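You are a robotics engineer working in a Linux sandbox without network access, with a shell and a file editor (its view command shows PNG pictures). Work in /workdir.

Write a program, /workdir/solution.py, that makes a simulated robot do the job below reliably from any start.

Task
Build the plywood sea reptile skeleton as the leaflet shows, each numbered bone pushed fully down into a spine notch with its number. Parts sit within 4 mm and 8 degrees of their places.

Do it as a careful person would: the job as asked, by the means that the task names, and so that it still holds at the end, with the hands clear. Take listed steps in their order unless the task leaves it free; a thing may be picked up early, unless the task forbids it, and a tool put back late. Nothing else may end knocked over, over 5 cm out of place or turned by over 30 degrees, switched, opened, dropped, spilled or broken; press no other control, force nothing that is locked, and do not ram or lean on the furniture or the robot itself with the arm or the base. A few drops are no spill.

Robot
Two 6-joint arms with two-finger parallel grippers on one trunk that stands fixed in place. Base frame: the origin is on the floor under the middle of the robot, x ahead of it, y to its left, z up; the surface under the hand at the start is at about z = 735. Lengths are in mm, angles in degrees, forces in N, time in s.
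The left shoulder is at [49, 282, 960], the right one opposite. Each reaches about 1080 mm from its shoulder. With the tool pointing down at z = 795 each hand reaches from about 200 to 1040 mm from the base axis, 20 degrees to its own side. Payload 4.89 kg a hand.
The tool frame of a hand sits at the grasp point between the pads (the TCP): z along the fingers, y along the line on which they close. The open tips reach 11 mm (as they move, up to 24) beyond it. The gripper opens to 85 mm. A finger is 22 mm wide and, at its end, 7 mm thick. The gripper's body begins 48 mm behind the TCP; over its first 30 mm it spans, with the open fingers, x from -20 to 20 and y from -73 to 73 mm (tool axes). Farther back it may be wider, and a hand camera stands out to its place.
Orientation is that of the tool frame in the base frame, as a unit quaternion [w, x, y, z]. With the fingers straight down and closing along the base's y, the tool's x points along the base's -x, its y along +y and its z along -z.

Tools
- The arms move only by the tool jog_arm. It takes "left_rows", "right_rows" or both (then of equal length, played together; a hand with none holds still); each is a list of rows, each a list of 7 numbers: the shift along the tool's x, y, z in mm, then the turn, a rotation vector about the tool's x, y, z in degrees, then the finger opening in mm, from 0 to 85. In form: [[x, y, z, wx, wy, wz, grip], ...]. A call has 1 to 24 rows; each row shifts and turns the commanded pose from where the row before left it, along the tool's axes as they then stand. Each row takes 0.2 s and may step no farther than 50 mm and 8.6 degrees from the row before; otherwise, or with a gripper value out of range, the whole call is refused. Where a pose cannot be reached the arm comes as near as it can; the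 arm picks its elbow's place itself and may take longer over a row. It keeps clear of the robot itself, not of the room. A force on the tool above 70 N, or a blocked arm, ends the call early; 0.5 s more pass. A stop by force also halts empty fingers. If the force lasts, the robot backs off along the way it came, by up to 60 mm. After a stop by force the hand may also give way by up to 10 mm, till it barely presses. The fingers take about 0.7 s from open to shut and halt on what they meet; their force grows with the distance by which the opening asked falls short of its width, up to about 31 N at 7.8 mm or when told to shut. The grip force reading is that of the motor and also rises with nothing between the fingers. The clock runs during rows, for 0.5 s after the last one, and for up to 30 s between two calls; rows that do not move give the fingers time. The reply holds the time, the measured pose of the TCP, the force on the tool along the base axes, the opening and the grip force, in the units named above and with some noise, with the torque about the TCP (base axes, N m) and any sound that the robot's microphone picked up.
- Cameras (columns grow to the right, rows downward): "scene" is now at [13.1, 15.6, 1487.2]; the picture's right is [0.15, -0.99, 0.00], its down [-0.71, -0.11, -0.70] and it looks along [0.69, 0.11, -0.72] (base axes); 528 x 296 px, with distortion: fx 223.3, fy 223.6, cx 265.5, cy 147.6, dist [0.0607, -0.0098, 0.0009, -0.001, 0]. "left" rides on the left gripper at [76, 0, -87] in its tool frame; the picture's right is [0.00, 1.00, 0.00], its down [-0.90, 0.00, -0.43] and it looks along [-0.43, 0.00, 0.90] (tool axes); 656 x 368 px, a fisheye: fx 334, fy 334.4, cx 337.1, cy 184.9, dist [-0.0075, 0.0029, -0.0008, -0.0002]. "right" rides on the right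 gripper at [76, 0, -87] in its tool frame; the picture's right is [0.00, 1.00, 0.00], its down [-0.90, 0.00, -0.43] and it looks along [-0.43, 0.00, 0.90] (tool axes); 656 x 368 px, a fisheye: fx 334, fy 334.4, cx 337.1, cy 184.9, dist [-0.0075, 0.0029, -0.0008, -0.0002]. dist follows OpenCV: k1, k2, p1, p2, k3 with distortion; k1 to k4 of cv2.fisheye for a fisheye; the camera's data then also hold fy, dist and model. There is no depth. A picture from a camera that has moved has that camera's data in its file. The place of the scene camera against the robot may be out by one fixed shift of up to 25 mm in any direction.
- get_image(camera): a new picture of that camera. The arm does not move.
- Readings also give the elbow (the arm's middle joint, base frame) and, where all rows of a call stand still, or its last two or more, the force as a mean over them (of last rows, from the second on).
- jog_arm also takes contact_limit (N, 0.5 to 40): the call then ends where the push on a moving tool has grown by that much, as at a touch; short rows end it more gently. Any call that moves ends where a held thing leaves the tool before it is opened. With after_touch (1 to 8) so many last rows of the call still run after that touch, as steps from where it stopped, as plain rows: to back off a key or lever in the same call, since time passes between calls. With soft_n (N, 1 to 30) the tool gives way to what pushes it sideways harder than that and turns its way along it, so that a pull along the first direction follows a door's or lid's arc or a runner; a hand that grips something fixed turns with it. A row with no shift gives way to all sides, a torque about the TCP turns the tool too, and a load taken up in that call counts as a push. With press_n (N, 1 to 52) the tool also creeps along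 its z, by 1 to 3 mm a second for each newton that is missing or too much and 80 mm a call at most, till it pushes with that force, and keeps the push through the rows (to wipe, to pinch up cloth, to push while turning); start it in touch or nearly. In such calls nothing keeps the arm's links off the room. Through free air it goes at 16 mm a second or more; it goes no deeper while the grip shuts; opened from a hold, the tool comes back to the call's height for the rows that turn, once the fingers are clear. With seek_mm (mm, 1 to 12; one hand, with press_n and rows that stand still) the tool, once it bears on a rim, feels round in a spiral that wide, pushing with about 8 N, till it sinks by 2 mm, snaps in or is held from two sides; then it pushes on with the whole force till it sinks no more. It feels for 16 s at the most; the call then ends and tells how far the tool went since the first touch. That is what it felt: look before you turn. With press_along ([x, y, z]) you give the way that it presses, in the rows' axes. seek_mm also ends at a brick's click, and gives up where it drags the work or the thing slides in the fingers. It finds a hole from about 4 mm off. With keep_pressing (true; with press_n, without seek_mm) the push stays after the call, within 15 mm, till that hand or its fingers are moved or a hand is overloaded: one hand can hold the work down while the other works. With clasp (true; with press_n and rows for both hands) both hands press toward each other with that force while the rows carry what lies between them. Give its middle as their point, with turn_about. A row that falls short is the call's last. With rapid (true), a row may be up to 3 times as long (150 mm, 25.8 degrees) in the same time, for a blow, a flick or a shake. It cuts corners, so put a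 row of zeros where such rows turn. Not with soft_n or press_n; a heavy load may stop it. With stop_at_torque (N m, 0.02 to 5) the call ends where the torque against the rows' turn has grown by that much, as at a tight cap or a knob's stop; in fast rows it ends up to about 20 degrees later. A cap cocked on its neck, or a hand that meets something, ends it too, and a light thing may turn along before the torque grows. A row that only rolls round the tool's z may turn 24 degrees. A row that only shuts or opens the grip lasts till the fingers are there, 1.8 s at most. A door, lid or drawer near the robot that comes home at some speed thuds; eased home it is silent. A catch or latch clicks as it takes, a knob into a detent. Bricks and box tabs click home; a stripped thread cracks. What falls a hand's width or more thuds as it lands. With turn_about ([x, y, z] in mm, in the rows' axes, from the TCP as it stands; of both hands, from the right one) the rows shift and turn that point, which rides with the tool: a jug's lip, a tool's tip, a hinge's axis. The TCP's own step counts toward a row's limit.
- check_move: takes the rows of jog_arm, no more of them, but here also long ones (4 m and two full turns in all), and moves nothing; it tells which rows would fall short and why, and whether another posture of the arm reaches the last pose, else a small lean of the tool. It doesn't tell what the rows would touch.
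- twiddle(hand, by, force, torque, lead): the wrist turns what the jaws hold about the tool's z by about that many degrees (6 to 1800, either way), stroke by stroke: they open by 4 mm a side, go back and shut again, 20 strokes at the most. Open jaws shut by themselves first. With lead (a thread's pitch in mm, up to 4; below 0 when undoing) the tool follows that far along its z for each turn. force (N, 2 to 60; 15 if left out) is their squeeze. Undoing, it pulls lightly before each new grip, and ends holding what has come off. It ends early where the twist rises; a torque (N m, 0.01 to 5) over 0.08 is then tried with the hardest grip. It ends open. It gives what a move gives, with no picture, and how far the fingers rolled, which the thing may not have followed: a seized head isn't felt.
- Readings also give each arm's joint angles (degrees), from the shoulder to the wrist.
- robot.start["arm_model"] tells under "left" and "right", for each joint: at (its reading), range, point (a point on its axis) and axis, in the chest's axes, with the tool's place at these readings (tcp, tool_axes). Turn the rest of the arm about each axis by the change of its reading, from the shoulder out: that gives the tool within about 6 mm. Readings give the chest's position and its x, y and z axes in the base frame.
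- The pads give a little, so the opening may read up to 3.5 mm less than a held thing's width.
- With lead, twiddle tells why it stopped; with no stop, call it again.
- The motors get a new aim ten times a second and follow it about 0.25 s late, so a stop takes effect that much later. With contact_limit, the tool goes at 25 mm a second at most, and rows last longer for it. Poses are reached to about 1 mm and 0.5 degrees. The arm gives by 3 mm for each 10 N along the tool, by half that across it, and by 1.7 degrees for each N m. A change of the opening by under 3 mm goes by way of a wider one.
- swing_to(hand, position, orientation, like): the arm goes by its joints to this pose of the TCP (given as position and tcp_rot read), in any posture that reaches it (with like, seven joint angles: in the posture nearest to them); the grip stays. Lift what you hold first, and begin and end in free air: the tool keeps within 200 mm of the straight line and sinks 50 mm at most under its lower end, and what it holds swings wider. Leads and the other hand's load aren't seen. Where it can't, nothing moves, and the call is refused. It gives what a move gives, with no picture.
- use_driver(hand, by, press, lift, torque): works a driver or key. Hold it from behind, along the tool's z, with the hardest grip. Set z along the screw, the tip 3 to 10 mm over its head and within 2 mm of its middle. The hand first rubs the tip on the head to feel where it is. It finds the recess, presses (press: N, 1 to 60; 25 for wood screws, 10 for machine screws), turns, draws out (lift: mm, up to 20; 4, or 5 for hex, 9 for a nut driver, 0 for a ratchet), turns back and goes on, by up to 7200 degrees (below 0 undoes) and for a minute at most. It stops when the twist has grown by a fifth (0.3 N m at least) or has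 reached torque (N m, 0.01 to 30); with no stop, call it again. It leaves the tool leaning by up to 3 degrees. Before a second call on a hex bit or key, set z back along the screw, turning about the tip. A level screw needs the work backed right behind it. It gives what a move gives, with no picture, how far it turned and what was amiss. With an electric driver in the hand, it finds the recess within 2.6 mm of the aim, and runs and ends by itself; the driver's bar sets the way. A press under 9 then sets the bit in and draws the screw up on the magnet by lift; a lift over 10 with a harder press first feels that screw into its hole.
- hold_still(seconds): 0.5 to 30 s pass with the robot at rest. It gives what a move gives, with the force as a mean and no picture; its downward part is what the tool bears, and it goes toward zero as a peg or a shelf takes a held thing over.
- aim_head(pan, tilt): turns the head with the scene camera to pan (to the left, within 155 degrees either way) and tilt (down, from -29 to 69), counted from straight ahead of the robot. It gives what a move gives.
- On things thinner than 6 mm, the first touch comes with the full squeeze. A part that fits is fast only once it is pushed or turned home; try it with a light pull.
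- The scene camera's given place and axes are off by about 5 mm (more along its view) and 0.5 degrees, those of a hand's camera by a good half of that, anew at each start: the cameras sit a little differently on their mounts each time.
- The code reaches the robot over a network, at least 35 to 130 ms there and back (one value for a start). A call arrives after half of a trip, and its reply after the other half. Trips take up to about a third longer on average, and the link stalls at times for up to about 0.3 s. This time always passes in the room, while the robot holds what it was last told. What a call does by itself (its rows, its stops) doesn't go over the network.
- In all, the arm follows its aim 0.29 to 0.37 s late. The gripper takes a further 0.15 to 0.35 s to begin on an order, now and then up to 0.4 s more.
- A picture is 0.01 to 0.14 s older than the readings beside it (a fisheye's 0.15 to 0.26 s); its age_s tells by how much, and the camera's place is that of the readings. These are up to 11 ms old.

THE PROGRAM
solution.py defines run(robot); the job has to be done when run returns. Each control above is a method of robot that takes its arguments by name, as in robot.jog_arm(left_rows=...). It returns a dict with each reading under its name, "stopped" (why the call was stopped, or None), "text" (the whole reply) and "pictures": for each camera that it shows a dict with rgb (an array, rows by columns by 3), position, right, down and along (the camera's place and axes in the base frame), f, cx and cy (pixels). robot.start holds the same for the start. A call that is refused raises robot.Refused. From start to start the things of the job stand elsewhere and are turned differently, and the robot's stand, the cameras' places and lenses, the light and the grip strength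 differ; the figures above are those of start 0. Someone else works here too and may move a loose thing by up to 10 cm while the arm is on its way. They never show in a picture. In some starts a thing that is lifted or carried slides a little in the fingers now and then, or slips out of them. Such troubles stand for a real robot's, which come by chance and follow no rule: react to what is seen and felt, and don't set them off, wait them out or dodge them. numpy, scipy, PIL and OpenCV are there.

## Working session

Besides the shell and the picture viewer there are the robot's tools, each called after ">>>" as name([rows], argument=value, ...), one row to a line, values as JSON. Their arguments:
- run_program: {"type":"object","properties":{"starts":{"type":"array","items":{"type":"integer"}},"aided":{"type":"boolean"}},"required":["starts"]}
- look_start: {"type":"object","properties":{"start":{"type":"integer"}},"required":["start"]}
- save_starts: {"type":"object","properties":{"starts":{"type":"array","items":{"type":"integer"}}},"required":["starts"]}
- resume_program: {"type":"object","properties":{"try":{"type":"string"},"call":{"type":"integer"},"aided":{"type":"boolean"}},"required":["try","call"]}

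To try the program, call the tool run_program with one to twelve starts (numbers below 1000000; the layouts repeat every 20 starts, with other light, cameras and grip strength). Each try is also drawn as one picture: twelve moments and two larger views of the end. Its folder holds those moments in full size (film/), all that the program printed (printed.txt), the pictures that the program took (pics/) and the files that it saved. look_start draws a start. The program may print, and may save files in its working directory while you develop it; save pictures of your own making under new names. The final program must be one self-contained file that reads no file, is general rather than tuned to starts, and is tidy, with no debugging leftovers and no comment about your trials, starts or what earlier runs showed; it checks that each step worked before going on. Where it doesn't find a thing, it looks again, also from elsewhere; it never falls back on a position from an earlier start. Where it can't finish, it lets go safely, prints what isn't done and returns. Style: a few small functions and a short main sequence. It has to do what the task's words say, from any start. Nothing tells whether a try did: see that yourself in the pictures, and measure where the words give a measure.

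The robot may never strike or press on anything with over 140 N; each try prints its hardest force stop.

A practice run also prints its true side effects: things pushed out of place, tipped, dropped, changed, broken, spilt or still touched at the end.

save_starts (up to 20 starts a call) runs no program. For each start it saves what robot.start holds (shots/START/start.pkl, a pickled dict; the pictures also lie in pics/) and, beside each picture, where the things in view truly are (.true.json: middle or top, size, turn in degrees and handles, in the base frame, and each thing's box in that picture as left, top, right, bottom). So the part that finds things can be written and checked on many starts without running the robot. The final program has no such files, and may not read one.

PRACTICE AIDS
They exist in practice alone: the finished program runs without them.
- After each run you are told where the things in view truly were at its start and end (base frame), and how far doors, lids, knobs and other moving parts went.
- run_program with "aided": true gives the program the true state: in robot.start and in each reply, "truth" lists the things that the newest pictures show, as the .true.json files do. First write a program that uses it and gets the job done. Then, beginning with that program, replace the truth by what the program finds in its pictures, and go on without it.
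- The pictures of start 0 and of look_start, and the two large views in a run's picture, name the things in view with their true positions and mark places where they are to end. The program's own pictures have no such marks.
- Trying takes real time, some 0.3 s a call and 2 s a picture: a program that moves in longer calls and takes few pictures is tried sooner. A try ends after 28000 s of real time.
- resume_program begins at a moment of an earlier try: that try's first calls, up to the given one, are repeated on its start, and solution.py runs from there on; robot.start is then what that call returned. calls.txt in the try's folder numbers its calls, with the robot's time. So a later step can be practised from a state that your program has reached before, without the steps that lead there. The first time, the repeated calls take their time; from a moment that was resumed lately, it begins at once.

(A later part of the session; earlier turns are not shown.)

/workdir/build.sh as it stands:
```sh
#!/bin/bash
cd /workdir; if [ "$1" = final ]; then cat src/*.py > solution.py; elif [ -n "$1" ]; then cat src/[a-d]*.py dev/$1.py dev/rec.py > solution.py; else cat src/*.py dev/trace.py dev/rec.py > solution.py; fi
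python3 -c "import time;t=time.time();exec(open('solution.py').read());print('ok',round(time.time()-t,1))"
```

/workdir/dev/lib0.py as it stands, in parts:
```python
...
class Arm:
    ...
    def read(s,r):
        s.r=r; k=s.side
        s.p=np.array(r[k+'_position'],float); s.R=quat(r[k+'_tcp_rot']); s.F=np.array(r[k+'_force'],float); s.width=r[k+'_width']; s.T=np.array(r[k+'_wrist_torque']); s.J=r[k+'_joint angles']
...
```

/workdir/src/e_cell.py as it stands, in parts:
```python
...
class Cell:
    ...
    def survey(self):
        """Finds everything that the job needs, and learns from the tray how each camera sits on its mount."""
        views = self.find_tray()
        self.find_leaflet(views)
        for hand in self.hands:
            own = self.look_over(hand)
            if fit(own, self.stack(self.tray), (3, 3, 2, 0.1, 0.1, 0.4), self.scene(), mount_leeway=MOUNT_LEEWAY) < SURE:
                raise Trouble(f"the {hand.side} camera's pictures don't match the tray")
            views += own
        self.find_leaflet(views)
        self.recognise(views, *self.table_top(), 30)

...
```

```bash
cd /workdir && sed -i 's/self.scene(), mount_leeway=MOUNT_LEEWAY) < SURE:/self.scene(), mount_leeway=MOUNT_LEEWAY) < SEEN:/' src/e_cell.py && ./build.sh final && wc -l solution.py && ./py -c "import ast;ast.parse(open('solution.py').read())" ; ls runs | tail -5; free -m; df -h /workdir | tail -1; cat src/f_task.py
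```

```text
ok 0.6
1534 solution.py
019_start48
020_start44
020_start46
020_start48
020_start50
               total        used        free      shared  buff/cache   available
Mem:            3984         390        3448          13         368        3593
Swap:              0           0           0
/dev/vda        252G  2.8G   79G   4% /


# ---------------------------------------------------------------- planning a part's move

Hold = namedtuple("Hold", "hand grip span")
Place = namedtuple("Place", "bearer seat stages")
UPRIGHT, FLAT = [np.eye(4)], [turn(EX, 90), turn(EX, -90)]
HOOK = (  # gap, depth and tilt of the skull's lower lip
    (2, 0.7, 18), (-1.5, 0.7, 17), (-2.3, 0.9, 10), (-2.3, 2.6, 5), (-1, 4.5, 0))


def approach(tool):
    """The tool's poses on its way to a grip, the farthest first."""
    return np.array([tool @ shift(z=-d) for d in np.linspace(45 + lean(tool) / 2, 0, 6)])


def finger_tips(tools, spans):
    """The corners of the finger tips, for each of several tool poses and the width to be held there."""
    corners = [np.column_stack([x + 0 * spans, s * (spans / 2 + 9), tip_reach(spans)]) for x in (-11, 11) for s in (-1, 1)]
    return carry(tools, np.stack(corners, 1))


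def obstacles(cell, part, hand):
    """What a hand at work on a part must keep off. Its finger tips may touch what things lie on."""
    return hand.other.bodies(hand.other.rest) + [
        Body(thing.shape, shift(z=-3) @ thing.pose) if thing in (*cell.fixtures, cell.plinth) else thing
        for thing in cell.scene(part)]


def can_grip(cell, part, hold, pose):
    """Whether the hand can get hold of a part that has this pose."""
    tool, body, things = pose @ hold.grip, [Body(part.shape, pose)], obstacles(cell, part, hold.hand)
    return (lean(tool) < 63 and hold.hand.roll(tool)[0] < ROLL and gaps(gripper(hold.span + 1), tool, body)[0] > -0.7
            and gaps(gripper(hold.span + GAPE), approach(tool), body).min() > 1.5
            and all(cell.room(hold.hand, at, things, hold.span + GAPE)[0] > 1.5 for at in approach(tool)[::-1]))


def way_out(cell, part, hold):
    """The shift that gets a part free when it is held so. None if there is none, or no way for the hand to come."""
    hand, tool, back = hold.hand, part.pose @ hold.grip, unit((part.middle - cell.plinth.middle) * (1, 1, 0))
    ways = (EZ, part.pose[:3, 2], unit(0.3 * EZ - tool[:3, 2] * (1, 1, 0)), unit(0.3 * EZ + back), unit(EZ + back))
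    for way in ways if cell.route(hand, approach(tool)[0], hand.other.rest, hold.span + GAPE) else ():
        steps = np.array([shift(*(d * way)) for d in range(0, 140, 4)])
        free = gaps(part.shape, steps @ part.pose, cell.scene(part))
        steps = steps[:(free > 15).argmax() + 1]
        if (free.max() > 15 and free[:len(steps)].min() > min(free[0], 0) - 1.2
                and cell.room(hand, steps @ tool, obstacles(cell, part, hand), hold.span).min() > 1):
            return steps[-1]
    return None


def holds(cell, part):
    """The hands and grips that may serve to pick a part up, each with its cost, the best first."""
    (grips, spans, costs), found = part.kind.grips, []
    tools = part.pose @ grips
    clear = (lean(tools) < 63) & (clearance(finger_tips(tools, spans), cell.scene(part)).min(1) > -2)
    chance = np.random.default_rng(part.tries).uniform(0, 0.3 * part.tries, len(grips))
    for hand in cell.hands:
        roll = hand.roll(tools)
        rank = costs + chance + roll / 200 + (lean(tools) / 50) ** 2 + (lean(grips) / 70) ** 2
        rank += norm(part.middle - hand.shoulder) / 400
        found += [(rank[k], costs[k], Hold(hand, grips[k], spans[k])) for k in np.flatnonzero(clear & (roll < ROLL))]
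    return [entry[1:] for entry in sorted(found, key=lambda entry: entry[0])]


def free_seats(cell, part):
    """The places in the model that are still free for a part."""
    bearer = cell.tray if part is cell.plinth else cell.plinth if part.kind in (STAND, SPINE) else cell.spine
    taken = [other.local[:3, 3] for other in cell.parts if other.placed and other.parent is bearer and other is not part]
    free = [seat for seat in seats(part.kind) if all(norm(seat[:3, 3] - there) > 10 for there in taken)]
    return Place(bearer, np.array(free), part.kind.stages)


def bench(cell, part, attitudes):
    """The free places on the felt behind the plinth where a part can be set down in one of these attitudes."""
    places = np.array([shift(-75, y, -carry(attitude, part.shape.points)[:, 2].min()) @ turn(EZ, yaw) @ attitude
                       @ shift(*-part.shape.middle * (1, 0, attitude[2, 2] < 1))
                       for y in range(-195, 196, 65) for yaw in range(0, 360, 45) for attitude in attitudes])
    others = [thing for thing in cell.scene(part) if thing.shape not in (TRAY, TABLE)]
    return Place(cell.tray, places[gaps(part.shape, cell.tray.pose @ places, others) >= FAR], [])


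def handy_places(part, hold, places, most_lean, toward):
    """Of several places, those that the hand reaches when it holds the part so, the nearest to a point first."""
    poses = places.bearer.pose @ places.seat
    roll = np.maximum(hold.hand.roll(poses @ hold.grip), hold.hand.roll(shift(z=45) @ poses @ hold.grip))
    chance = np.random.default_rng(part.tries).uniform(0, 40, len(poses)) * (part.tries - 1)
    order = np.argsort(roll + chance + norm(poses[:, :3, 3] - toward))
    fine = (roll < ROLL - 10) & (lean(poses @ hold.grip) < most_lean)
    return [places._replace(seat=seat) for seat in places.seat[order[fine[order]][:10]]]


def can_put(cell, part, hold, place):
    """Whether the hand has room to put a part in a place, to let it slide home and to leave."""
    pose, slide = place.bearer.pose @ place.seat, place.stages[-1][1] if place.stages else 3
    tool, sliding = shift(z=slide) @ pose @ hold.grip, [Body(part.shape, shift(z=z) @ pose) for z in np.linspace(0, slide, 4)]
    return (gaps(gripper(hold.span + GAPE), approach(tool), sliding).min() > 1.5 and all(
        cell.room(hold.hand, at, obstacles(cell, part, hold.hand), hold.span + GAPE)[0] > 3.5
        for at in (*approach(tool)[::-1], shift(z=15) @ tool, shift(z=30) @ tool)))


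def regrip_places(cell, part, attitudes, goal):
    """The places on the bench from which a part can be taken up with a grip that leads to a goal."""
    places, (grips, spans, costs) = bench(cell, part, attitudes), part.kind.grips
    depth = (finger_tips(grips, spans)[..., 1] * np.sign(grips[:, 1:2, 2])).max(1) - part.shape.high[1]
    suits = costs < 1 if attitudes is UPRIGHT else (lean(grips) < 63) & (np.abs(grips[:, 1, 2]) > 0.45) & (depth < 1.3)
    tried = (Hold(hand, grips[k], spans[k]) for k in np.argsort(costs - lean(grips) / 40) if suits[k] for hand in cell.hands)
    final = (hold for hold in tried if any(can_put(cell, part, hold, at) for at in handy_places(part, hold, goal, 63, part.middle)))
    final = list(islice(final, 16))
    fine = [any(can_grip(cell, part, hold, cell.tray.pose @ seat) for hold in final) for seat in places.seat]
    return places._replace(seat=places.seat[fine])


def destinations(cell, part, aside):
    """Where a part may go next, the best first, each with the most that the grip may cost and lean there.
    Only the skull is broad enough to be stood up with a weak grip."""
    home, broad = free_seats(cell, part), part is cell.skull
    if not aside:
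        yield home, 1, 10
    upright = bench(cell, part, UPRIGHT) if aside else regrip_places(cell, part, UPRIGHT, home)
    yield upright, 9 if broad else 1, 63
    if not broad:
        yield home, 9, 63
    yield regrip_places(cell, part, FLAT, upright if broad else home), 9, 63
    if not aside:
        yield home, 9, 100
    yield bench(cell, part, FLAT), 9, 63


def plan_move(cell, part, aside=False):
    """Plans a part's next move: to its seat if it can be held well for that, else onto the bench for a new grip."""
    options, toward = holds(cell, part), carry(cell.tray.pose, (0 if aside else -212, 100 * (part is cell.skull), 0))
    grippable = lru_cache(None)(lambda k: can_grip(cell, part, options[k][1], part.pose))
    exit_with = lru_cache(None)(lambda k: way_out(cell, part, options[k][1]))
    for places, most_cost, most_lean in destinations(cell, part, aside):
        for k, (cost, hold) in enumerate(options if len(places.seat) else ()):
            for place in handy_places(part, hold, places, most_lean, toward) if cost < most_cost else ():
                if grippable(k) and can_put(cell, part, hold, place) and exit_with(k) is not None:
                    return hold, exit_with(k), place
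    return None


def open_ways(cell, part):
    """The level shifts that nothing bars for a part, those that lead to the most open ground first."""
    scene, around = cell.scene(part), np.array([carry(turn(EZ, angle), EX) for angle in range(0, 360, 30)])
    halo = np.vstack([part.middle + around * radius + z * EZ for radius in (15, 40) for z in (0, 40, 90)])
    ground = (TRAY, TABLE) if part.middle[2] > cell.tray.pose[2, 3] else (TABLE,)
    standing, least = [thing for thing in scene if thing.shape not in ground], min(gaps(part.shape, part.pose, scene)[0], 0) - 1.2
    chance, (middle, reach), rated = np.random.default_rng(part.tries), cell.table_top(), []
    for step in np.vstack([around * length for length in (25, 45, 80)]):
        if (gaps(part.shape, np.linspace(part.pose, shift(*step) @ part.pose, 16), scene).min() > least
                and (np.abs(part.middle + step - middle)[:2] < np.subtract(reach, 60)).all()):
            topples = abs(unit(step) @ part.pose[:3, 1])
            way_home = norm(part.middle + step - carry(cell.tray.pose, (-75, 0, 0)))
            room = clearance(halo + step, standing).mean()
            rated.append((way_home / 40 - room - 5 * topples + chance.uniform(0, part.tries / 3), step))
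    return [shift(*step) for _, step in sorted(rated, key=lambda pair: pair[0])]


def poses_behind(part, ahead):
    """Tool poses that put the closed finger tips close behind a part that is to be pushed in this direction."""
    points, side, spots = carry(part.pose, part.shape.points) - part.middle, np.cross(EZ, ahead), []
    for share, height in product((0.5, 0.3, 0.7, 0.1, 0.9), (points[:, 2].min() + 1, -1)):
        aside = np.quantile(points @ side, share)
        back = (points @ ahead)[np.abs(points @ side - aside) < 14].min() - 15
        spots.append(frame(part.middle + back * ahead + aside * side + height * EZ, ahead, side, EZ))
    return np.array([spot @ turn(EZ, yaw) @ turn(EY, tilt) @ DOWN @ shift(11 * (tilt > 0), 0, -24)
                     for tilt in (0, 30, 48, 62) for spot in spots for yaw in (90, 270, 0, 180, 45, 135, 225, 315)])


def plan_push(cell, part):
    """Plans how to push a part along with the closed finger tips: the hand, its pose behind the part and the shift."""
    for way, hand in product(open_ways(cell, part), sorted(cell.hands, key=lambda hand: norm(hand.shoulder - part.middle))):
        tools, things = poses_behind(part, unit(way[:3, 3])), obstacles(cell, part, hand)
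        for step, barred in ((np.eye(4), things + [part]), (way, things)):
            tools = tools[cell.room(hand, step @ tools, barred, 1) > 2]
        for tool in tools:
            if (cell.room(hand, [*np.linspace(tool, way @ tool, 10), *way @ approach(tool)], things, 1).min() > 2
                    and cell.room(hand, approach(tool), things + [part], 1).min() > 2
                    and cell.route(hand, approach(tool)[0], hand.other.rest, 1)):
                return hand, tool, way
    return None


# ---------------------------------------------------------------- moving a part

def grasp(cell, part, hold):
    """Looks at a part from close by, and closes the fingers on it."""
    hand = hold.hand
    hand.set_opening(hold.span + GAPE)
    cell.travel(hand, approach(part.pose @ hold.grip)[0], approach(part.pose @ hold.grip))
    if not cell.measure(part, cell.look(hand), (1, 1, 0.7, 1, 1, 1)):
        part.lost = True
        raise Trouble(f"the {part.kind.name} is not where it was")
    tool = part.pose @ hold.grip
    hand.move(tool @ shift(z=-30))
    hand.creep(tool, tool[:3, 2], (16, 7, 0))
    if norm(hand.pose[:3, 3] - tool[:3, 3]) < 6:
        hand.set_opening(0)
    hand.span = hold.span
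    if hand.opening or abs(hand.width - hold.span) > 3:
        hand.let_go()
        part.lost = True
        raise Trouble(f"the {hand.side} hand got no grip on the {part.kind.name}")


def check_load(cell, hand, views):
    """Measures how the part sits in the fingers: it may have slid or turned between the pads."""
    slid = hand.load.local @ hand.grip
    hand.load.local = shift(slid[0, 3], 0, slid[2, 3]) @ turn(EY, rotvec(slid)[1]) @ inv(hand.grip)
    for leeway in ((1.5, 0.7, 3, 1, 3, 1), (4, 1, 5, 4, 10, 4)):
        if fit(views, [hand.load], leeway, cell.scene(), about=hand.pose @ shift(z=18)) > SEEN:
            return
        hand.load.local = inv(hand.grip)
    raise Trouble(f"the {hand.load.kind.name} sits askew in the fingers")


def pick(cell, part, hold, lift):
    hand = hold.hand
    grasp(cell, part, hold)
    part.attach(hand)
    hand.load, hand.span, hand.grip, part.placed = part, hand.width, hold.grip, False
    if not hand.move(lift @ hand.pose, stride=12):
        raise Trouble(f"the {part.kind.name} does not come free")
    check_load(cell, hand, cell.look(hand))


def carry_low(cell, hand, hover):
    """Takes the load low over the felt to the side of the model, so that it travels little above it."""
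    part = hand.load
    low = shift(z=cell.tray.pose[2, 3] + 25 - carry(hover @ part.local, part.shape.points)[:, 2].min()) @ hover
    spots = [shift(*carry(turn(EZ, angle), (radius, 0, 0))) @ low for radius in (120, 160) for angle in range(0, 360, 30)]
    for spot in sorted(spots, key=lambda spot: norm(spot[:3, 3] - hand.pose[:3, 3]) + 2 * norm(spot[:3, 3] - low[:3, 3])):
        x, y, _ = carry(inv(cell.tray.pose) @ spot @ part.local, part.shape.middle)
        if (-200 < x < 0 and abs(y) < 230 and cell.room(hand, [spot, spot + (hover - low)], cell.scene(hand)).min() > 20
                and cell.route(hand, spot, hand.other.rest)):
            return cell.travel(hand, spot)


def tool_at(hand, place, height=0.0):
    """The tool's pose that holds the load so high over a place."""
    return place.bearer.pose @ shift(z=height) @ place.seat @ inv(hand.load.local)


def height_over(hand, place):
    return (inv(place.bearer.pose @ place.seat) @ hand.load.pose)[2, 3]


def take_bearings(cell, hand, place, watchers):
    """Measures the load and the part that it goes on, from both hands."""
    views = cell.look(*watchers)
    if place.stages and not cell.measure(place.bearer, views, (1.5, 1, 1.5, 0.7, 1, 0.5)):
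        raise Trouble(f"the {place.bearer.kind.name} is not where it was")
    check_load(cell, hand, views)


def tilted(hand, place, side, gap, depth, tilt):
    """The tool's pose that holds the skull tilted, the lower lip of its pocket so far beside and under the top of its tab."""
    lip = shift(0, -side * (2 + gap), place.stages[0][0] - depth) @ turn(EX, side * tilt) @ shift(0, side * 2.2, 0)
    return tool_at(hand, place._replace(seat=place.seat @ lip))


def hook_on(cell, hand, place, attempt):
    """Starts the skull on its tab. Its pocket has no lead-in, so it is tilted, the lower lip is brought against the side
    of the tab, and the skull is righted about that lip. The other lip keeps off the tab, or it would drag it along."""
    things, down, first = cell.scene(hand) + hand.other.bodies(), -place.bearer.pose[:3, 2], hand.sign * (-1) ** attempt
    side = next((s for s in (first, -first) if cell.room(hand, tilted(hand, place, s, 2, -8, HOOK[0][2]), things)[0] > 5), 0)
    if side and hand.move(tilted(hand, place, side, 2, -8, HOOK[0][2]), stride=8):
        start, *steps = [tilted(hand, place, side, *step) for step in HOOK]
        hand.line_up(start, down, 3)
        hand.line_up(start, down, 0, 0.4)
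        hand.move(*steps, stride=1.5)
    return bool(side)


def insert(cell, hand, place, watchers, attempt):
    """Lets the load down through its openings, lining it up anew before each. Tells whether it went in.
    A skull that binds on its tab counts as in: drawing it off could pull the model over."""
    for stage, (gate, inside) in enumerate(place.stages):
        goal, down = tool_at(hand, place), -place.bearer.pose[:3, 2]
        if not (hand.load is cell.skull and stage == 0 and hook_on(cell, hand, place, attempt)):
            if height_over(hand, place) > gate + 2:
                hand.creep(goal, down, [gate + 3])
                hand.line_up(goal, down, gate + 2)
            for _ in range(2):
                if hand.creep(goal, down, np.linspace(height_over(hand, place), inside, 4)[1:]):
                    break
        take_bearings(cell, hand, place, watchers)
        if height_over(hand, place) > gate - 2:
            return stage > 0 and hand.load is cell.skull
    if hand.load.kind.number:
        hand.line_up(tool_at(hand, place), down, inside)
    return True


def put(cell, hand, place):
    """Carries the load to a place and lets it go there, while the other hand's camera watches from the side."""
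    part, top = hand.load, place.stages[0][0] if place.stages else 0
    if top:
        carry_low(cell, hand, tool_at(hand, place, top + 12))
    sights = [(hand.sign * yaw, tilt, distance) for yaw in (20, 40, 0, 60, 85) for tilt in (58, 45) for distance in (280, 330)]
    shun = [body for height in (0, top + 12, top + 70) for body in hand.bodies(tool_at(hand, place, height))]
    shun += hand.bodies(approach(tool_at(hand, place))[0])
    if top and part is cell.skull:
        shun += [body for side in (1, -1) for body in hand.bodies(tilted(hand, place, side, *HOOK[0]))]
    point = carry(place.bearer.pose @ place.seat, part.shape.middle * (0, 0, not top))
    watchers = [hand, hand.other] if cell.aim(hand.other, point, sights, shun) else [hand]
    cell.travel(hand, tool_at(hand, place, top + 12))
    for attempt, nudge in enumerate((0,) * 12 if part is cell.skull else (0, 1, -1, 0)):
        take_bearings(cell, hand, place, watchers)
        if not top:
            hand.creep(tool_at(hand, place), -EZ, (6, 4, 2, 0.5, -1.5))
        if not top or insert(cell, hand, place._replace(seat=shift(y=nudge) @ place.seat), watchers, attempt):
            break
        hand.move(shift(z=top + 5 - height_over(hand, place)) @ hand.pose, stride=6)
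    else:
        raise Trouble(f"the {part.kind.name} does not go in")
    hand.let_go()
    part.attach(place.bearer)
    part.local, part.placed = place.seat, bool(top) or part is cell.plinth
    views = cell.look(*watchers)
    if top:
        cell.measure(place.bearer, views, (1, 1, 1, 0.7, 0.7, 0.5))
    if not part.placed:
        part.lost = not cell.measure(part, views)
    elif not (cell.measure(part, views) and part.seated() and (not top or place.bearer.seated())):
        cell.inspect()
    elif part.parent is cell.spine:
        part.local = frame(place.seat[:3, 3], *part.local[:3, :3].T)


def push(cell, part):
    """Pushes a part that no hand can grip toward open ground."""
    low = part.middle[2] < cell.tray.pose[2, 3] + 55 and (part.parent is None or part.tries > 5)
    hand, tool, way = low and plan_push(cell, part) or (None, None, None)
    if not hand:
        part.lost = part.tries % 2 == 1
        raise Trouble(f"no hand can get at the {part.kind.name}")
    hand.set_opening(0)
    cell.travel(hand, approach(tool)[0], [tool, way @ tool])
    hand.move(tool @ shift(z=-30))
    hand.creep(tool, tool[:3, 2], (16, 7, 0))
    goal = way @ hand.pose
    for _ in range(3):
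        if hand.move(goal, stride=5, contact_limit=8):
            break
        goal = shift(z=0.5) @ goal
    hand.move(approach(hand.pose)[0], stride=10)
    part.pose, part.lost = way @ part.pose, True


def move_part(cell, part, aside=False):
    part.tries += 1
    plan = plan_move(cell, part, aside)
    if plan:
        hold, lift, place = plan
        pick(cell, part, hold, lift)
        put(cell, hold.hand, place)
    else:
        push(cell, part)


def set_down(cell, hand):
    """Gets rid of a load: on the bench if that can be done, else by opening the fingers."""
    part = hand.load
    with suppress(Trouble):
        hold = Hold(hand, inv(part.local), hand.span)
        for attitudes in (FLAT, UPRIGHT):
            for place in handy_places(part, hold, bench(cell, part, attitudes), 63, part.middle):
                if can_put(cell, part, hold, place):
                    return put(cell, hand, place)
    if hand.load:
        part.attach(None)
        part.lost = True
        hand.let_go()


def take_hold(cell, parts):
    """Closes a hand firmly on the first of these parts that it can get at."""
    for part in parts:
        for cost, hold in holds(cell, part):
            if cost < 1 and can_grip(cell, part, hold, part.pose):
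                grasp(cell, part, hold)
                return hold.hand
    raise Trouble("no hand can get at the model to set it right")


def straighten(cell):
    """Rocks the spine lengthwise by one of its bones, till both stands are in its slots and upright."""
    bones = sorted(cell.stack(cell.spine)[1:], key=lambda part: abs(part.local[0, 3]))
    hand, along = take_hold(cell, bones), cell.plinth.pose[:3, 0]
    middle = shift(*-cell.spine.local[0, 3] * along) @ hand.pose
    hand.move(*[shift(*x * along) @ middle for x in (5, -5, 0)], stride=2.5)
    hand.let_go()


def press_home(cell):
    """Sets the skull straight and lets it down, when it has stuck part-way on its tab."""
    hand, seat = take_hold(cell, [cell.skull]), cell.spine.pose @ seats(SKULL)[0]
    goal = seat @ inv(cell.skull.pose) @ hand.pose
    hand.move(shift(z=(cell.skull.pose - seat)[2, 3]) @ goal, goal, stride=1.5)
    hand.let_go()
    cell.skull.pose = seat


# ---------------------------------------------------------------- the job

MOST_TRIES = 15
MOST_STEPS = 150
MOST_SECONDS = 5400
BUILDING_SITE = Shape([box((-330, -120), (-240, 280), (-9, 60))], gap=30)


def next_part(cell):
    """The first part in the leaflet's order that can go in now. One that gives much trouble waits for the others."""
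    for stage in (cell.parts[:1], cell.parts[1:3], cell.parts[3:4], cell.parts[4:]):
        missing = [part for part in stage if not part.placed]
        if missing:
            return min((part for part in missing if part.tries < MOST_TRIES), key=lambda part: part.tries // 5, default=None)
    return None


def askew(cell):
    """The part that is joined to the model but must be set right there, if there is one."""
    return next((part for part in (cell.spine, cell.skull) if part.placed and not part.seated() and part.tries < MOST_TRIES), None)


def in_the_way(cell, part):
    return not (part.placed or part.lost) and gaps(BUILDING_SITE, cell.tray.pose, [part])[0] < 5


def take_step(cell):
    """Does the next thing that is due. Returns False when nothing is left that can be done."""
    lost = [part for part in cell.parts if part.lost and part.searches < 2]
    part, crooked, skull = next_part(cell), askew(cell), cell.skull
    if lost:
        lost[0].searches += 1
        cell.locate(lost[0])
        lost[0].searches = 0
        if lost[0].placed:
            cell.inspect()
    elif crooked:
        crooked.tries += 1
        (press_home if crooked is skull else straighten)(cell)
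        cell.inspect()
    elif part is None:
        cell.inspect()
        return bool(next_part(cell) or askew(cell))
    elif part.lost:
        part.tries, part.searches = part.tries + 5, 1
    elif part is not skull and skull.tries < 3 and in_the_way(cell, skull):
        move_part(cell, skull, aside=True)
    else:
        move_part(cell, part)
    return True


def recover(cell):
    """Frees the hands and lifts them clear. The model is looked over if a hand was near it."""
    near = any(norm((hand.pose[:3, 3] - cell.plinth.middle)[:2]) < 220 and not hand.opening for hand in cell.hands)
    for hand in cell.hands:
        if hand.load:
            set_down(cell, hand)
        if not hand.opening:
            cell.reach(hand, hand.raised(hand.pose, hand.pose[2, 3] + 70))
            hand.set_opening(85)
    if near and cell.plinth.placed:
        cell.inspect()


def build(cell):
    for _ in range(MOST_STEPS):
        try:
            if cell.hands[0].time > MOST_SECONDS or not take_step(cell):
                return
        except Trouble as trouble:
            print("Trouble:", trouble)
            with suppress(Trouble):
                recover(cell)


def run(robot):
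    cell = Cell(robot)
    try:
        cell.survey()
        build(cell)
    except (Trouble, robot.Refused) as trouble:
        print("Trouble:", trouble)
    for hand in cell.hands:
        if hand.load:
            set_down(cell, hand)
        cell.park(hand)
    missing = [part.kind.name for part in cell.parts if not (part.placed and (part.kind in (PLINTH, STAND) or part.seated()))]
    print("Not in place: " + ", ".join(missing) if missing else "The skeleton is built.")
```

>>> run_program(starts=[61,63,67,69,74,76,77])

```text
start 61: the program ran to its end; ended at 970 s after 785 calls; force stops 0; side effects: none; picture: runs/021_start61/film.png
truly, at the start (base frame, mm): dark plinth middle [411.0, 48.0, 753.0], turned 1.0 degrees; forked stand middle [755.0, 374.0, 795.0], turned -90.0 degrees; forked stand middle [755.0, 459.0, 795.0], turned -90.0 degrees; long spine middle [753.0, 80.0, 788.0], turned -90.0 degrees; neck bone middle [502.0, -225.0, 765.0], turned -90.0 degrees; neck bone middle [505.0, 460.0, 765.0], turned -90.0 degrees; neck bone middle [564.0, 365.0, 765.0], turned -90.0 degrees; flipper pair middle [690.0, 414.0, 778.0], turned -90.0 degrees; flipper pair middle [625.0, 414.0, 778.0], turned -90.0 degrees; smallest rib middle [562.0, -315.0, 775.0], turned -90.0 degrees; smallest rib middle [565.0, 460.0, 775.0], turned -90.0 degrees; small rib middle [627.0, -216.0, 779.0], turned -90.0 degrees; small rib middle [692.0, -311.0, 779.0], turned -90.0 degrees; large rib middle [627.0, -311.0, 784.0], turned -90.0 degrees; large rib middle [752.0, -206.0, 784.0], turned -90.0 degrees; largest rib middle [692.0, -201.0, 788.0], turned -90.0 degrees
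truly, at the end (base frame, mm): dark plinth middle [542.0, 74.0, 756.0], turned 90.0 degrees; forked stand middle [542.0, 19.0, 808.0], turned -180.0 degrees; forked stand middle [542.0, 129.0, 808.0], turned -180.0 degrees; long spine middle [542.0, 80.0, 888.0], turned -90.0 degrees; neck bone middle [543.0, 190.0, 885.0], turned 0.0 degrees; neck bone middle [542.0, 238.0, 906.0], turned 179.0 degrees; neck bone middle [542.0, 214.0, 896.0], turned 180.0 degrees; flipper pair middle [542.0, 164.0, 865.0], turned 180.0 degrees; flipper pair middle [541.0, -16.0, 859.0], turned 180.0 degrees; smallest rib middle [542.0, 140.0, 865.0], turned 0.0 degrees; smallest rib middle [541.0, 8.0, 864.0], turned 179.0 degrees; small rib middle [542.0, 118.0, 862.0], turned -1.0 degrees; small rib middle [541.0, 30.0, 861.0], turned 0.0 degrees; large rib middle [542.0, 52.0, 858.0], turned 0.0 degrees; large rib middle [542.0, 96.0, 858.0], turned 0.0 degrees; largest rib middle [542.0, 74.0, 854.0], turned 0.0 degrees
Trouble: the plinth is not where it was
The skeleton is built.

start 63: the program ran to its end; ended at 1106 s after 842 calls; force stops 0; side effects: none; picture: runs/021_start63/film.png
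truly, at the start (base frame, mm): dark plinth middle [618.0, -9.0, 756.0], turned -127.0 degrees; forked stand middle [744.0, 261.0, 795.0], turned -90.0 degrees; forked stand middle [743.0, 346.0, 795.0], turned -90.0 degrees; long spine middle [746.0, -33.0, 788.0], turned -90.0 degrees; neck bone middle [498.0, -341.0, 765.0], turned -90.0 degrees; neck bone middle [493.0, 344.0, 765.0], turned -90.0 degrees; neck bone middle [554.0, 249.0, 765.0], turned -90.0 degrees; flipper pair middle [678.0, 300.0, 778.0], turned -90.0 degrees; flipper pair middle [613.0, 300.0, 778.0], turned -90.0 degrees; smallest rib middle [559.0, -431.0, 775.0], turned -90.0 degrees; smallest rib middle [553.0, 344.0, 775.0], turned -90.0 degrees; small rib middle [623.0, -330.0, 779.0], turned -90.0 degrees; small rib middle [689.0, -425.0, 779.0], turned -90.0 degrees; large rib middle [624.0, -425.0, 784.0], turned -90.0 degrees; large rib middle [748.0, -319.0, 784.0], turned -90.0 degrees; largest rib middle [688.0, -315.0, 788.0], turned -90.0 degrees
truly, at the end (base frame, mm): dark plinth middle [534.0, -41.0, 756.0], turned -90.0 degrees; forked stand middle [535.0, -97.0, 808.0], turned -180.0 degrees; forked stand middle [534.0, 14.0, 808.0], turned -180.0 degrees; long spine middle [534.0, -35.0, 888.0], turned -90.0 degrees; neck bone middle [534.0, 75.0, 885.0], turned -1.0 degrees; neck bone middle [534.0, 123.0, 906.0], turned -180.0 degrees; neck bone middle [534.0, 99.0, 896.0], turned -179.0 degrees; flipper pair middle [534.0, 49.0, 865.0], turned -180.0 degrees; flipper pair middle [535.0, -131.0, 859.0], turned -180.0 degrees; smallest rib middle [534.0, 25.0, 865.0], turned 0.0 degrees; smallest rib middle [535.0, -107.0, 864.0], turned 179.0 degrees; small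 rib middle [534.0, 3.0, 862.0], turned 0.0 degrees; small rib middle [535.0, -85.0, 861.0], turned 0.0 degrees; large rib middle [535.0, -63.0, 858.0], turned 0.0 degrees; large rib middle [534.0, -19.0, 858.0], turned 0.0 degrees; largest rib middle [534.0, -42.0, 854.0], turned 0.0 degrees
The skeleton is built.

start 67: the program ran to its end; ended at 1063 s after 806 calls; force stops 0; side effects: none; picture: runs/021_start67/film.png
truly, at the start (base frame, mm): dark plinth middle [438.0, -74.0, 753.0], turned 71.0 degrees; forked stand middle [781.0, 226.0, 795.0], turned -89.0 degrees; forked stand middle [780.0, 311.0, 795.0], turned -89.0 degrees; long spine middle [785.0, -68.0, 788.0], turned -89.0 degrees; neck bone middle [539.0, -377.0, 765.0], turned -89.0 degrees; neck bone middle [530.0, 308.0, 765.0], turned -89.0 degrees; neck bone middle [591.0, 214.0, 765.0], turned -89.0 degrees; flipper pair middle [716.0, 266.0, 778.0], turned -89.0 degrees; flipper pair middle [651.0, 265.0, 778.0], turned -89.0 degrees; smallest rib middle [601.0, -466.0, 775.0], turned -89.0 degrees; smallest rib middle [590.0, 309.0, 775.0], turned -89.0 degrees; small rib middle [664.0, -365.0, 779.0], turned -89.0 degrees; small rib middle [731.0, -459.0, 779.0], turned -89.0 degrees; large rib middle [666.0, -460.0, 784.0], turned -89.0 degrees; large rib middle [789.0, -353.0, 784.0], turned -89.0 degrees; largest rib middle [729.0, -349.0, 788.0], turned -89.0 degrees
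truly, at the end (base frame, mm): dark plinth middle [573.0, -76.0, 756.0], turned 91.0 degrees; forked stand middle [574.0, -131.0, 808.0], turned -179.0 degrees; forked stand middle [573.0, -21.0, 808.0], turned -179.0 degrees; long spine middle [573.0, -70.0, 888.0], turned -90.0 degrees; neck bone middle [573.0, 40.0, 885.0], turned 0.0 degrees; neck bone middle [572.0, 88.0, 906.0], turned -179.0 degrees; neck bone middle [572.0, 64.0, 896.0], turned -180.0 degrees; flipper pair middle [573.0, 14.0, 865.0], turned -180.0 degrees; flipper pair middle [574.0, -166.0, 859.0], turned -180.0 degrees; smallest rib middle [573.0, -10.0, 865.0], turned 1.0 degrees; smallest rib middle [574.0, -142.0, 864.0], turned -180.0 degrees; small rib middle [573.0, -32.0, 862.0], turned 0.0 degrees; small rib middle [574.0, -120.0, 861.0], turned 0.0 degrees; large rib middle [574.0, -98.0, 858.0], turned 0.0 degrees; large rib middle [573.0, -54.0, 858.0], turned 1.0 degrees; largest rib middle [573.0, -76.0, 854.0], turned 0.0 degrees
The skeleton is built.

start 69: the program ran to its end; ended at 1425 s after 1033 calls; force stops 0; side effects: none; picture: runs/021_start69/film.png
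truly, at the start (base frame, mm): dark plinth middle [455.0, -13.0, 756.0], turned 68.0 degrees; forked stand middle [715.0, 421.0, 795.0], turned -88.0 degrees; forked stand middle [712.0, 506.0, 795.0], turned -88.0 degrees; long spine middle [726.0, 127.0, 788.0], turned -88.0 degrees; neck bone middle [487.0, -187.0, 765.0], turned -88.0 degrees; neck bone middle [462.0, 497.0, 765.0], turned -88.0 degrees; neck bone middle [526.0, 404.0, 765.0], turned -88.0 degrees; flipper pair middle [649.0, 459.0, 778.0], turned -88.0 degrees; flipper pair middle [584.0, 456.0, 778.0], turned -88.0 degrees; smallest rib middle [551.0, -275.0, 775.0], turned -88.0 degrees; smallest rib middle [522.0, 499.0, 775.0], turned -88.0 degrees; small rib middle [612.0, -173.0, 779.0], turned -88.0 degrees; small rib middle [680.0, -265.0, 779.0], turned -88.0 degrees; large rib middle [615.0, -268.0, 784.0], turned -88.0 degrees; large rib middle [736.0, -158.0, 784.0], turned -88.0 degrees; largest rib middle [676.0, -156.0, 788.0], turned -88.0 degrees
truly, at the end (base frame, mm): dark plinth middle [513.0, 114.0, 756.0], turned 92.0 degrees; forked stand middle [515.0, 59.0, 808.0], turned -178.0 degrees; forked stand middle [512.0, 169.0, 808.0], turned -178.0 degrees; long spine middle [513.0, 120.0, 888.0], turned -88.0 degrees; neck bone middle [509.0, 230.0, 885.0], turned 2.0 degrees; neck bone middle [508.0, 278.0, 906.0], turned -178.0 degrees; neck bone middle [509.0, 254.0, 896.0], turned -178.0 degrees; flipper pair middle [510.0, 204.0, 865.0], turned -178.0 degrees; flipper pair middle [516.0, 24.0, 859.0], turned -178.0 degrees; smallest rib middle [511.0, 180.0, 865.0], turned 2.0 degrees; smallest rib middle [516.0, 48.0, 864.0], turned -179.0 degrees; small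 rib middle [512.0, 158.0, 862.0], turned 2.0 degrees; small rib middle [515.0, 70.0, 861.0], turned 2.0 degrees; large rib middle [514.0, 92.0, 858.0], turned -178.0 degrees; large rib middle [513.0, 136.0, 858.0], turned 1.0 degrees; largest rib middle [513.0, 114.0, 854.0], turned 2.0 degrees
Trouble: the rib 5 slipped out of the right hand
Trouble: the rib 5 is not where it was
The skeleton is built.

start 74: the program ran to its end; ended at 1025 s after 807 calls; force stops 0; side effects: none; picture: runs/021_start74/film.png
truly, at the start (base frame, mm): dark plinth middle [604.0, 236.0, 756.0], turned -156.0 degrees; forked stand middle [749.0, 402.0, 795.0], turned -89.0 degrees; forked stand middle [748.0, 487.0, 795.0], turned -89.0 degrees; long spine middle [752.0, 108.0, 788.0], turned -89.0 degrees; neck bone middle [506.0, -201.0, 765.0], turned -89.0 degrees; neck bone middle [498.0, 484.0, 765.0], turned -89.0 degrees; neck bone middle [559.0, 390.0, 765.0], turned -89.0 degrees; flipper pair middle [683.0, 441.0, 778.0], turned -89.0 degrees; flipper pair middle [618.0, 440.0, 778.0], turned -89.0 degrees; smallest rib middle [567.0, -290.0, 775.0], turned -89.0 degrees; smallest rib middle [558.0, 485.0, 775.0], turned -89.0 degrees; small rib middle [631.0, -190.0, 779.0], turned -89.0 degrees; small rib middle [697.0, -284.0, 779.0], turned -89.0 degrees; large rib middle [632.0, -285.0, 784.0], turned -89.0 degrees; large rib middle [756.0, -178.0, 784.0], turned -89.0 degrees; largest rib middle [696.0, -174.0, 788.0], turned -89.0 degrees
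truly, at the end (base frame, mm): dark plinth middle [540.0, 99.0, 756.0], turned -89.0 degrees; forked stand middle [541.0, 44.0, 808.0], turned -179.0 degrees; forked stand middle [539.0, 154.0, 808.0], turned -179.0 degrees; long spine middle [540.0, 105.0, 888.0], turned -89.0 degrees; neck bone middle [539.0, 215.0, 885.0], turned 1.0 degrees; neck bone middle [538.0, 263.0, 906.0], turned 180.0 degrees; neck bone middle [538.0, 239.0, 896.0], turned -180.0 degrees; flipper pair middle [539.0, 189.0, 865.0], turned -179.0 degrees; flipper pair middle [542.0, 9.0, 859.0], turned -179.0 degrees; smallest rib middle [539.0, 166.0, 865.0], turned 1.0 degrees; smallest rib middle [541.0, 33.0, 864.0], turned -179.0 degrees; small rib middle [539.0, 143.0, 862.0], turned 1.0 degrees; small rib middle [541.0, 55.0, 861.0], turned 0.0 degrees; large rib middle [540.0, 77.0, 858.0], turned 1.0 degrees; large rib middle [540.0, 121.0, 858.0], turned 1.0 degrees; largest rib middle [540.0, 99.0, 854.0], turned 1.0 degrees
The skeleton is built.

start 76: the program ran to its end; ended at 1260 s after 1004 calls; force stops 0; side effects: none; picture: runs/021_start76/film.png
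truly, at the start (base frame, mm): dark plinth middle [411.0, -12.0, 754.0], turned -5.0 degrees; forked stand middle [720.0, 335.0, 795.0], turned -87.0 degrees; forked stand middle [715.0, 420.0, 795.0], turned -87.0 degrees; long spine middle [735.0, 42.0, 788.0], turned -87.0 degrees; neck bone middle [501.0, -277.0, 765.0], turned -87.0 degrees; neck bone middle [466.0, 407.0, 765.0], turned -87.0 degrees; neck bone middle [530.0, 316.0, 765.0], turned -87.0 degrees; flipper pair middle [653.0, 372.0, 778.0], turned -87.0 degrees; flipper pair middle [588.0, 369.0, 778.0], turned -87.0 degrees; smallest rib middle [565.0, -364.0, 775.0], turned -87.0 degrees; smallest rib middle [526.0, 410.0, 775.0], turned -87.0 degrees; small rib middle [625.0, -260.0, 779.0], turned -87.0 degrees; small rib middle [695.0, -352.0, 779.0], turned -87.0 degrees; large rib middle [630.0, -355.0, 784.0], turned -87.0 degrees; large rib middle [749.0, -244.0, 784.0], turned -87.0 degrees; largest rib middle [689.0, -242.0, 788.0], turned -87.0 degrees
truly, at the end (base frame, mm): dark plinth middle [523.0, 25.0, 756.0], turned -87.0 degrees; forked stand middle [526.0, -30.0, 808.0], turned -177.0 degrees; forked stand middle [520.0, 80.0, 808.0], turned -177.0 degrees; long spine middle [522.0, 31.0, 888.0], turned -87.0 degrees; neck bone middle [515.0, 164.0, 896.0], turned 4.0 degrees; neck bone middle [514.0, 188.0, 906.0], turned -177.0 degrees; neck bone middle [517.0, 140.0, 885.0], turned -177.0 degrees; flipper pair middle [518.0, 115.0, 865.0], turned -177.0 degrees; flipper pair middle [527.0, -65.0, 859.0], turned -177.0 degrees; smallest rib middle [519.0, 91.0, 865.0], turned 4.0 degrees; smallest rib middle [526.0, -41.0, 864.0], turned -178.0 degrees; small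 rib middle [520.0, 69.0, 862.0], turned 3.0 degrees; small rib middle [525.0, -19.0, 861.0], turned 2.0 degrees; large rib middle [524.0, 3.0, 858.0], turned 3.0 degrees; large rib middle [521.0, 47.0, 858.0], turned 3.0 degrees; largest rib middle [523.0, 25.0, 854.0], turned 3.0 degrees
Trouble: the left hand finds no clear way
Trouble: the right hand finds no clear way
Trouble: the left hand finds no clear way
Trouble: the neck bone slipped out of the right hand
Trouble: the skull slipped out of the left hand
The skeleton is built.

start 77: the program ran to its end; ended at 1172 s after 906 calls; force stops 0; side effects: none; picture: runs/021_start77/film.png
truly, at the start (base frame, mm): dark plinth middle [466.0, 147.0, 756.0], turned 174.0 degrees; forked stand middle [722.0, 278.0, 795.0], turned -88.0 degrees; forked stand middle [719.0, 363.0, 795.0], turned -88.0 degrees; long spine middle [731.0, -16.0, 788.0], turned -88.0 degrees; neck bone middle [491.0, -329.0, 765.0], turned -88.0 degrees; neck bone middle [469.0, 355.0, 765.0], turned -88.0 degrees; neck bone middle [532.0, 262.0, 765.0], turned -88.0 degrees; flipper pair middle [656.0, 316.0, 778.0], turned -88.0 degrees; flipper pair middle [591.0, 314.0, 778.0], turned -88.0 degrees; smallest rib middle [553.0, -417.0, 775.0], turned -88.0 degrees; smallest rib middle [529.0, 357.0, 775.0], turned -88.0 degrees; small rib middle [615.0, -315.0, 779.0], turned -88.0 degrees; small rib middle [683.0, -408.0, 779.0], turned -88.0 degrees; large rib middle [618.0, -410.0, 784.0], turned -88.0 degrees; large rib middle [740.0, -301.0, 784.0], turned -88.0 degrees; largest rib middle [680.0, -298.0, 788.0], turned -88.0 degrees
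truly, at the end (base frame, mm): dark plinth middle [519.0, -29.0, 756.0], turned 92.0 degrees; forked stand middle [521.0, -83.0, 808.0], turned -178.0 degrees; forked stand middle [517.0, 27.0, 808.0], turned -178.0 degrees; long spine middle [519.0, -22.0, 888.0], turned -88.0 degrees; neck bone middle [515.0, 87.0, 885.0], turned 3.0 degrees; neck bone middle [514.0, 135.0, 906.0], turned -179.0 degrees; neck bone middle [514.0, 111.0, 896.0], turned -178.0 degrees; flipper pair middle [516.0, 62.0, 865.0], turned -178.0 degrees; flipper pair middle [522.0, -118.0, 859.0], turned -178.0 degrees; smallest rib middle [517.0, 38.0, 865.0], turned 2.0 degrees; smallest rib middle [521.0, -94.0, 864.0], turned -178.0 degrees; small rib middle [518.0, 16.0, 862.0], turned 2.0 degrees; small rib middle [520.0, -72.0, 861.0], turned 2.0 degrees; large rib middle [520.0, -50.0, 858.0], turned 2.0 degrees; large rib middle [518.0, -6.0, 858.0], turned 2.0 degrees; largest rib middle [519.0, -28.0, 854.0], turned 2.0 degrees
The skeleton is built.
```

View /workdir/runs/021_start76/film.png

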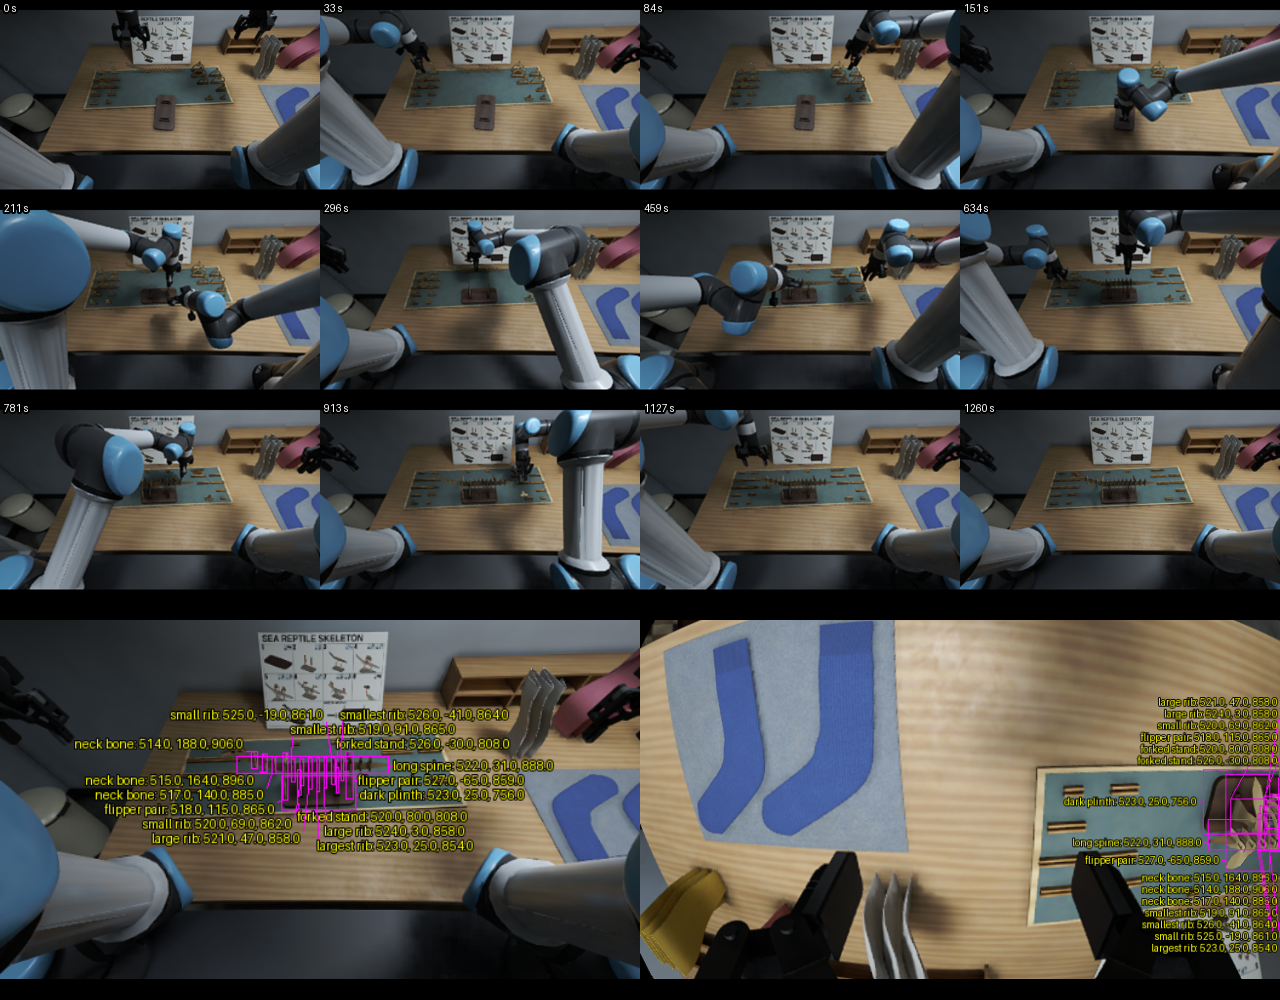

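```bash
cd /workdir; ls runs/021_start76 runs/021_start76/film; ls runs/021_start76/pics | tail -14; cat dev/vis.py
```

```text
runs/021_start76:
calls.txt
film
film.png
pics
printed.txt
solution.py

runs/021_start76/film:
00_0s.png
01_33s.png
02_84s.png
03_151s.png
04_211s.png
05_296s.png
06_459s.png
07_634s.png
08_781s.png
09_913s.png
10_1127s.png
11_1260s.png
973_left.json
973_left.png
976_left.json
976_left.png
979_left.json
979_left.png
983_left.json
983_left.png
991_left.json
991_left.png
997_left.json
997_left.png
998_right.json
998_right.png
import sys,pickle,time,glob,json,os; sys.path.insert(0,'/workdir/dev')
from cam import save,bright,grid,load
for f_ in sorted(glob.glob('/workdir/src/*.py')): exec(compile(open(f_).read(),f_,'exec'))
np.set_printoptions(suppress=True,precision=2,linewidth=190)
def p6(M): return np.r_[M[:3, 3], rotvec(M)]
def rundir(run): return sorted(glob.glob(f'/workdir/runs/{run}'))[-1]
def replies(run,hi=1e9):
    f=open(rundir(run)+'/replies.pkl','rb'); out=[]
    while True:
        if len(out)>hi: return out
        try: out.append(pickle.load(f))
        except Exception: return out
def unpack(r): return dict(r,pictures={k:dict(P,rgb=cv2.imdecode(P['rgb'],1)) for k,P in r['pictures'].items()})
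class Fake:
    def __init__(s,start): s.start=s.last=start
    def get_image(s,camera): return s.r
def allviews(run,lo=0,hi=1e9):
    """{call number: view}, cell"""
    Rp=replies(run,hi); rb=Fake(Rp[0][2]); cell=Cell(rb); L,R=cell.hands; out={}
    for i,(n,kw,r) in enumerate(Rp):
        if i>hi: break
        if 'left_position' in r and i>lo-4: L.note(r); R.note(r)
        if n=='get_image' and kw['camera']!='scene' and i>=lo:
            rb.r=unpack(r); h=L if kw['camera']=='left' else R; v=h.picture(); v.side=h.side; v.truth=r.get('truth'); out[i]=v
    return out,cell
def nearest(v,e,reach):
    at,n=v.across(e); c,o=v.peaks(at,n,4); w=c*np.exp(-.5*(o/reach)**2); return o[np.arange(len(o)),w.argmax(1)],w.max(1),n
def overlay(v,bodies,scene=(),k=2,flip=True,crop=True,g=0.6,pad=15):
    im=cv2.resize(bright(v.rgb,g),None,fx=k,fy=k,interpolation=cv2.INTER_CUBIC); A=[]
    for b in bodies:
        e=v.visible_edges(b,list(scene)+list(bodies))
        if len(e)==0: continue
        o,w,n=nearest(v,e,1.0); at=(v.project(e[:,0])+0.5)*k-0.5; A.append(at)
        for p,ww in zip(at,w): cv2.circle(im,tuple(int(x) for x in np.round(p)),0 if k<3 else 1,(0,255,0) if ww>0.3 else (255,0,0),-1)
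    if crop and A:
        A=np.vstack(A); l=np.maximum(A.min(0)-pad*k,0).astype(int); h=(A.max(0)+pad*k).astype(int); im=im[l[1]:h[1],l[0]:h[0]]
    return im[::-1,::-1] if flip else im
def sheet(ims,out='/workdir/v/a.png',W=1600):
    rows=[];cur=[];w=0
    for im in ims:
        im=im[:,:W]
        if w+im.shape[1]>W and cur: rows.append(cur);cur=[];w=0
        cur.append(im);w+=im.shape[1]
    rows.append(cur); out_=[]
    for r in rows:
        H=max(i.shape[0] for i in r); x=np.hstack([np.pad(i,((0,H-i.shape[0]),(0,0),(0,0))) for i in r]); out_.append(np.pad(x,((0,0),(0,W-x.shape[1]),(0,0))))
    save(out,np.vstack(out_))
def rect(v,o,a,b,ar,br,res):
    u=np.arange(ar[0],ar[1],res); w=np.arange(br[0],br[1],res)
    X=np.asarray(o,float)+u[None,:,None]*np.asarray(a,float)+w[:,None,None]*np.asarray(b,float)
    m=v.project(X).astype(np.float32)
    return cv2.remap(v.rgb,m[...,0],m[...,1],cv2.INTER_CUBIC)
def hit(v,uv,z):
    from cam import rays
    P=dict(v.data); M=v.pose; P.update(position=M[:3,3],right=M[:3,0],down=M[:3,1],along=M[:3,2]); d=rays(P,uv)
    return M[:3,3]+d*((z-M[2,3])/d[...,2])[...,None]
def raw(v,k=1,g=0.7): return cv2.resize(bright(v.rgb,g),None,fx=k,fy=k,interpolation=cv2.INTER_CUBIC if k>1 else cv2.INTER_AREA)[::-1,::-1]
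def old_setup(run):
    V,cell=allviews(run,0,63); ks=sorted(V); it=iter(ks)
    cell.travel=lambda *a:None; cell.park=lambda *a:None; cell.aim=lambda *a:True; cell.look=lambda *h:[V[next(it)]]
    return V,cell
def old_state(run):
    V,cell=allviews(run,0,63); ks,T,Lf,ms=pickle.load(open(f'/workdir/dev/{run}.pkl','rb'))
    cell.tray.pose=T; cell.fixtures.append(cell.tray)
    for kind, x, y in RACK:
        cell.fixtures.append(Body(rails(kind), shift(x, y) @ ACROSS, cell.tray))
        cell.parts.append(Part(kind, shift(x, y, -kind.shape.low[2]) @ ACROSS, cell.tray))
    cell.fixtures.append(Body(LEAFLET,Lf))
    for h,m in zip(cell.hands,ms): h.mount[0]=m
    return [V[k] for k in ks],cell

def states(run):
    f=open(rundir(run)+'/states.pkl','rb'); out=[]
    while True:
        try: out.append(pickle.load(f))
        except Exception: return out
def restore(cell,S):
    cell.tray.pose=S['tray']; cell.leaflet.pose=S['leaflet']@shift(z=0 if S.get('v') else 9)
    for h,m in zip(cell.hands,S['mounts']): h.mount[0]=m
    for p,P in zip(cell.parts,S['parts']): p.parent=None; p.local=P[0]
    for p,(pose,par,lost,placed,tries) in zip(cell.parts,S['parts']):
        p.attach(cell.tray if par=='tray' else None if par is None else cell.parts[par]); p.lost,p.placed,p.tries=lost,placed,tries
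def at_call(run,call,lo,hi):
    V,cell=allviews(run,lo,hi); restore(cell,[S for S in states(run) if S['call']<=call][-1]); return V,cell
def zoom(v,pt,r=60,k=3,g=0.65):
    u=np.round(v.project(np.asarray(pt,float))).astype(int); im=np.pad(bright(v.rgb,g),((r,r),(r,r),(0,0))); u=np.clip(u,0,np.array(v.rgb.shape[1::-1]))
    return cv2.resize(im[u[1]:u[1]+2*r,u[0]:u[0]+2*r],None,fx=k,fy=k,interpolation=cv2.INTER_CUBIC)[::-1,::-1]
```

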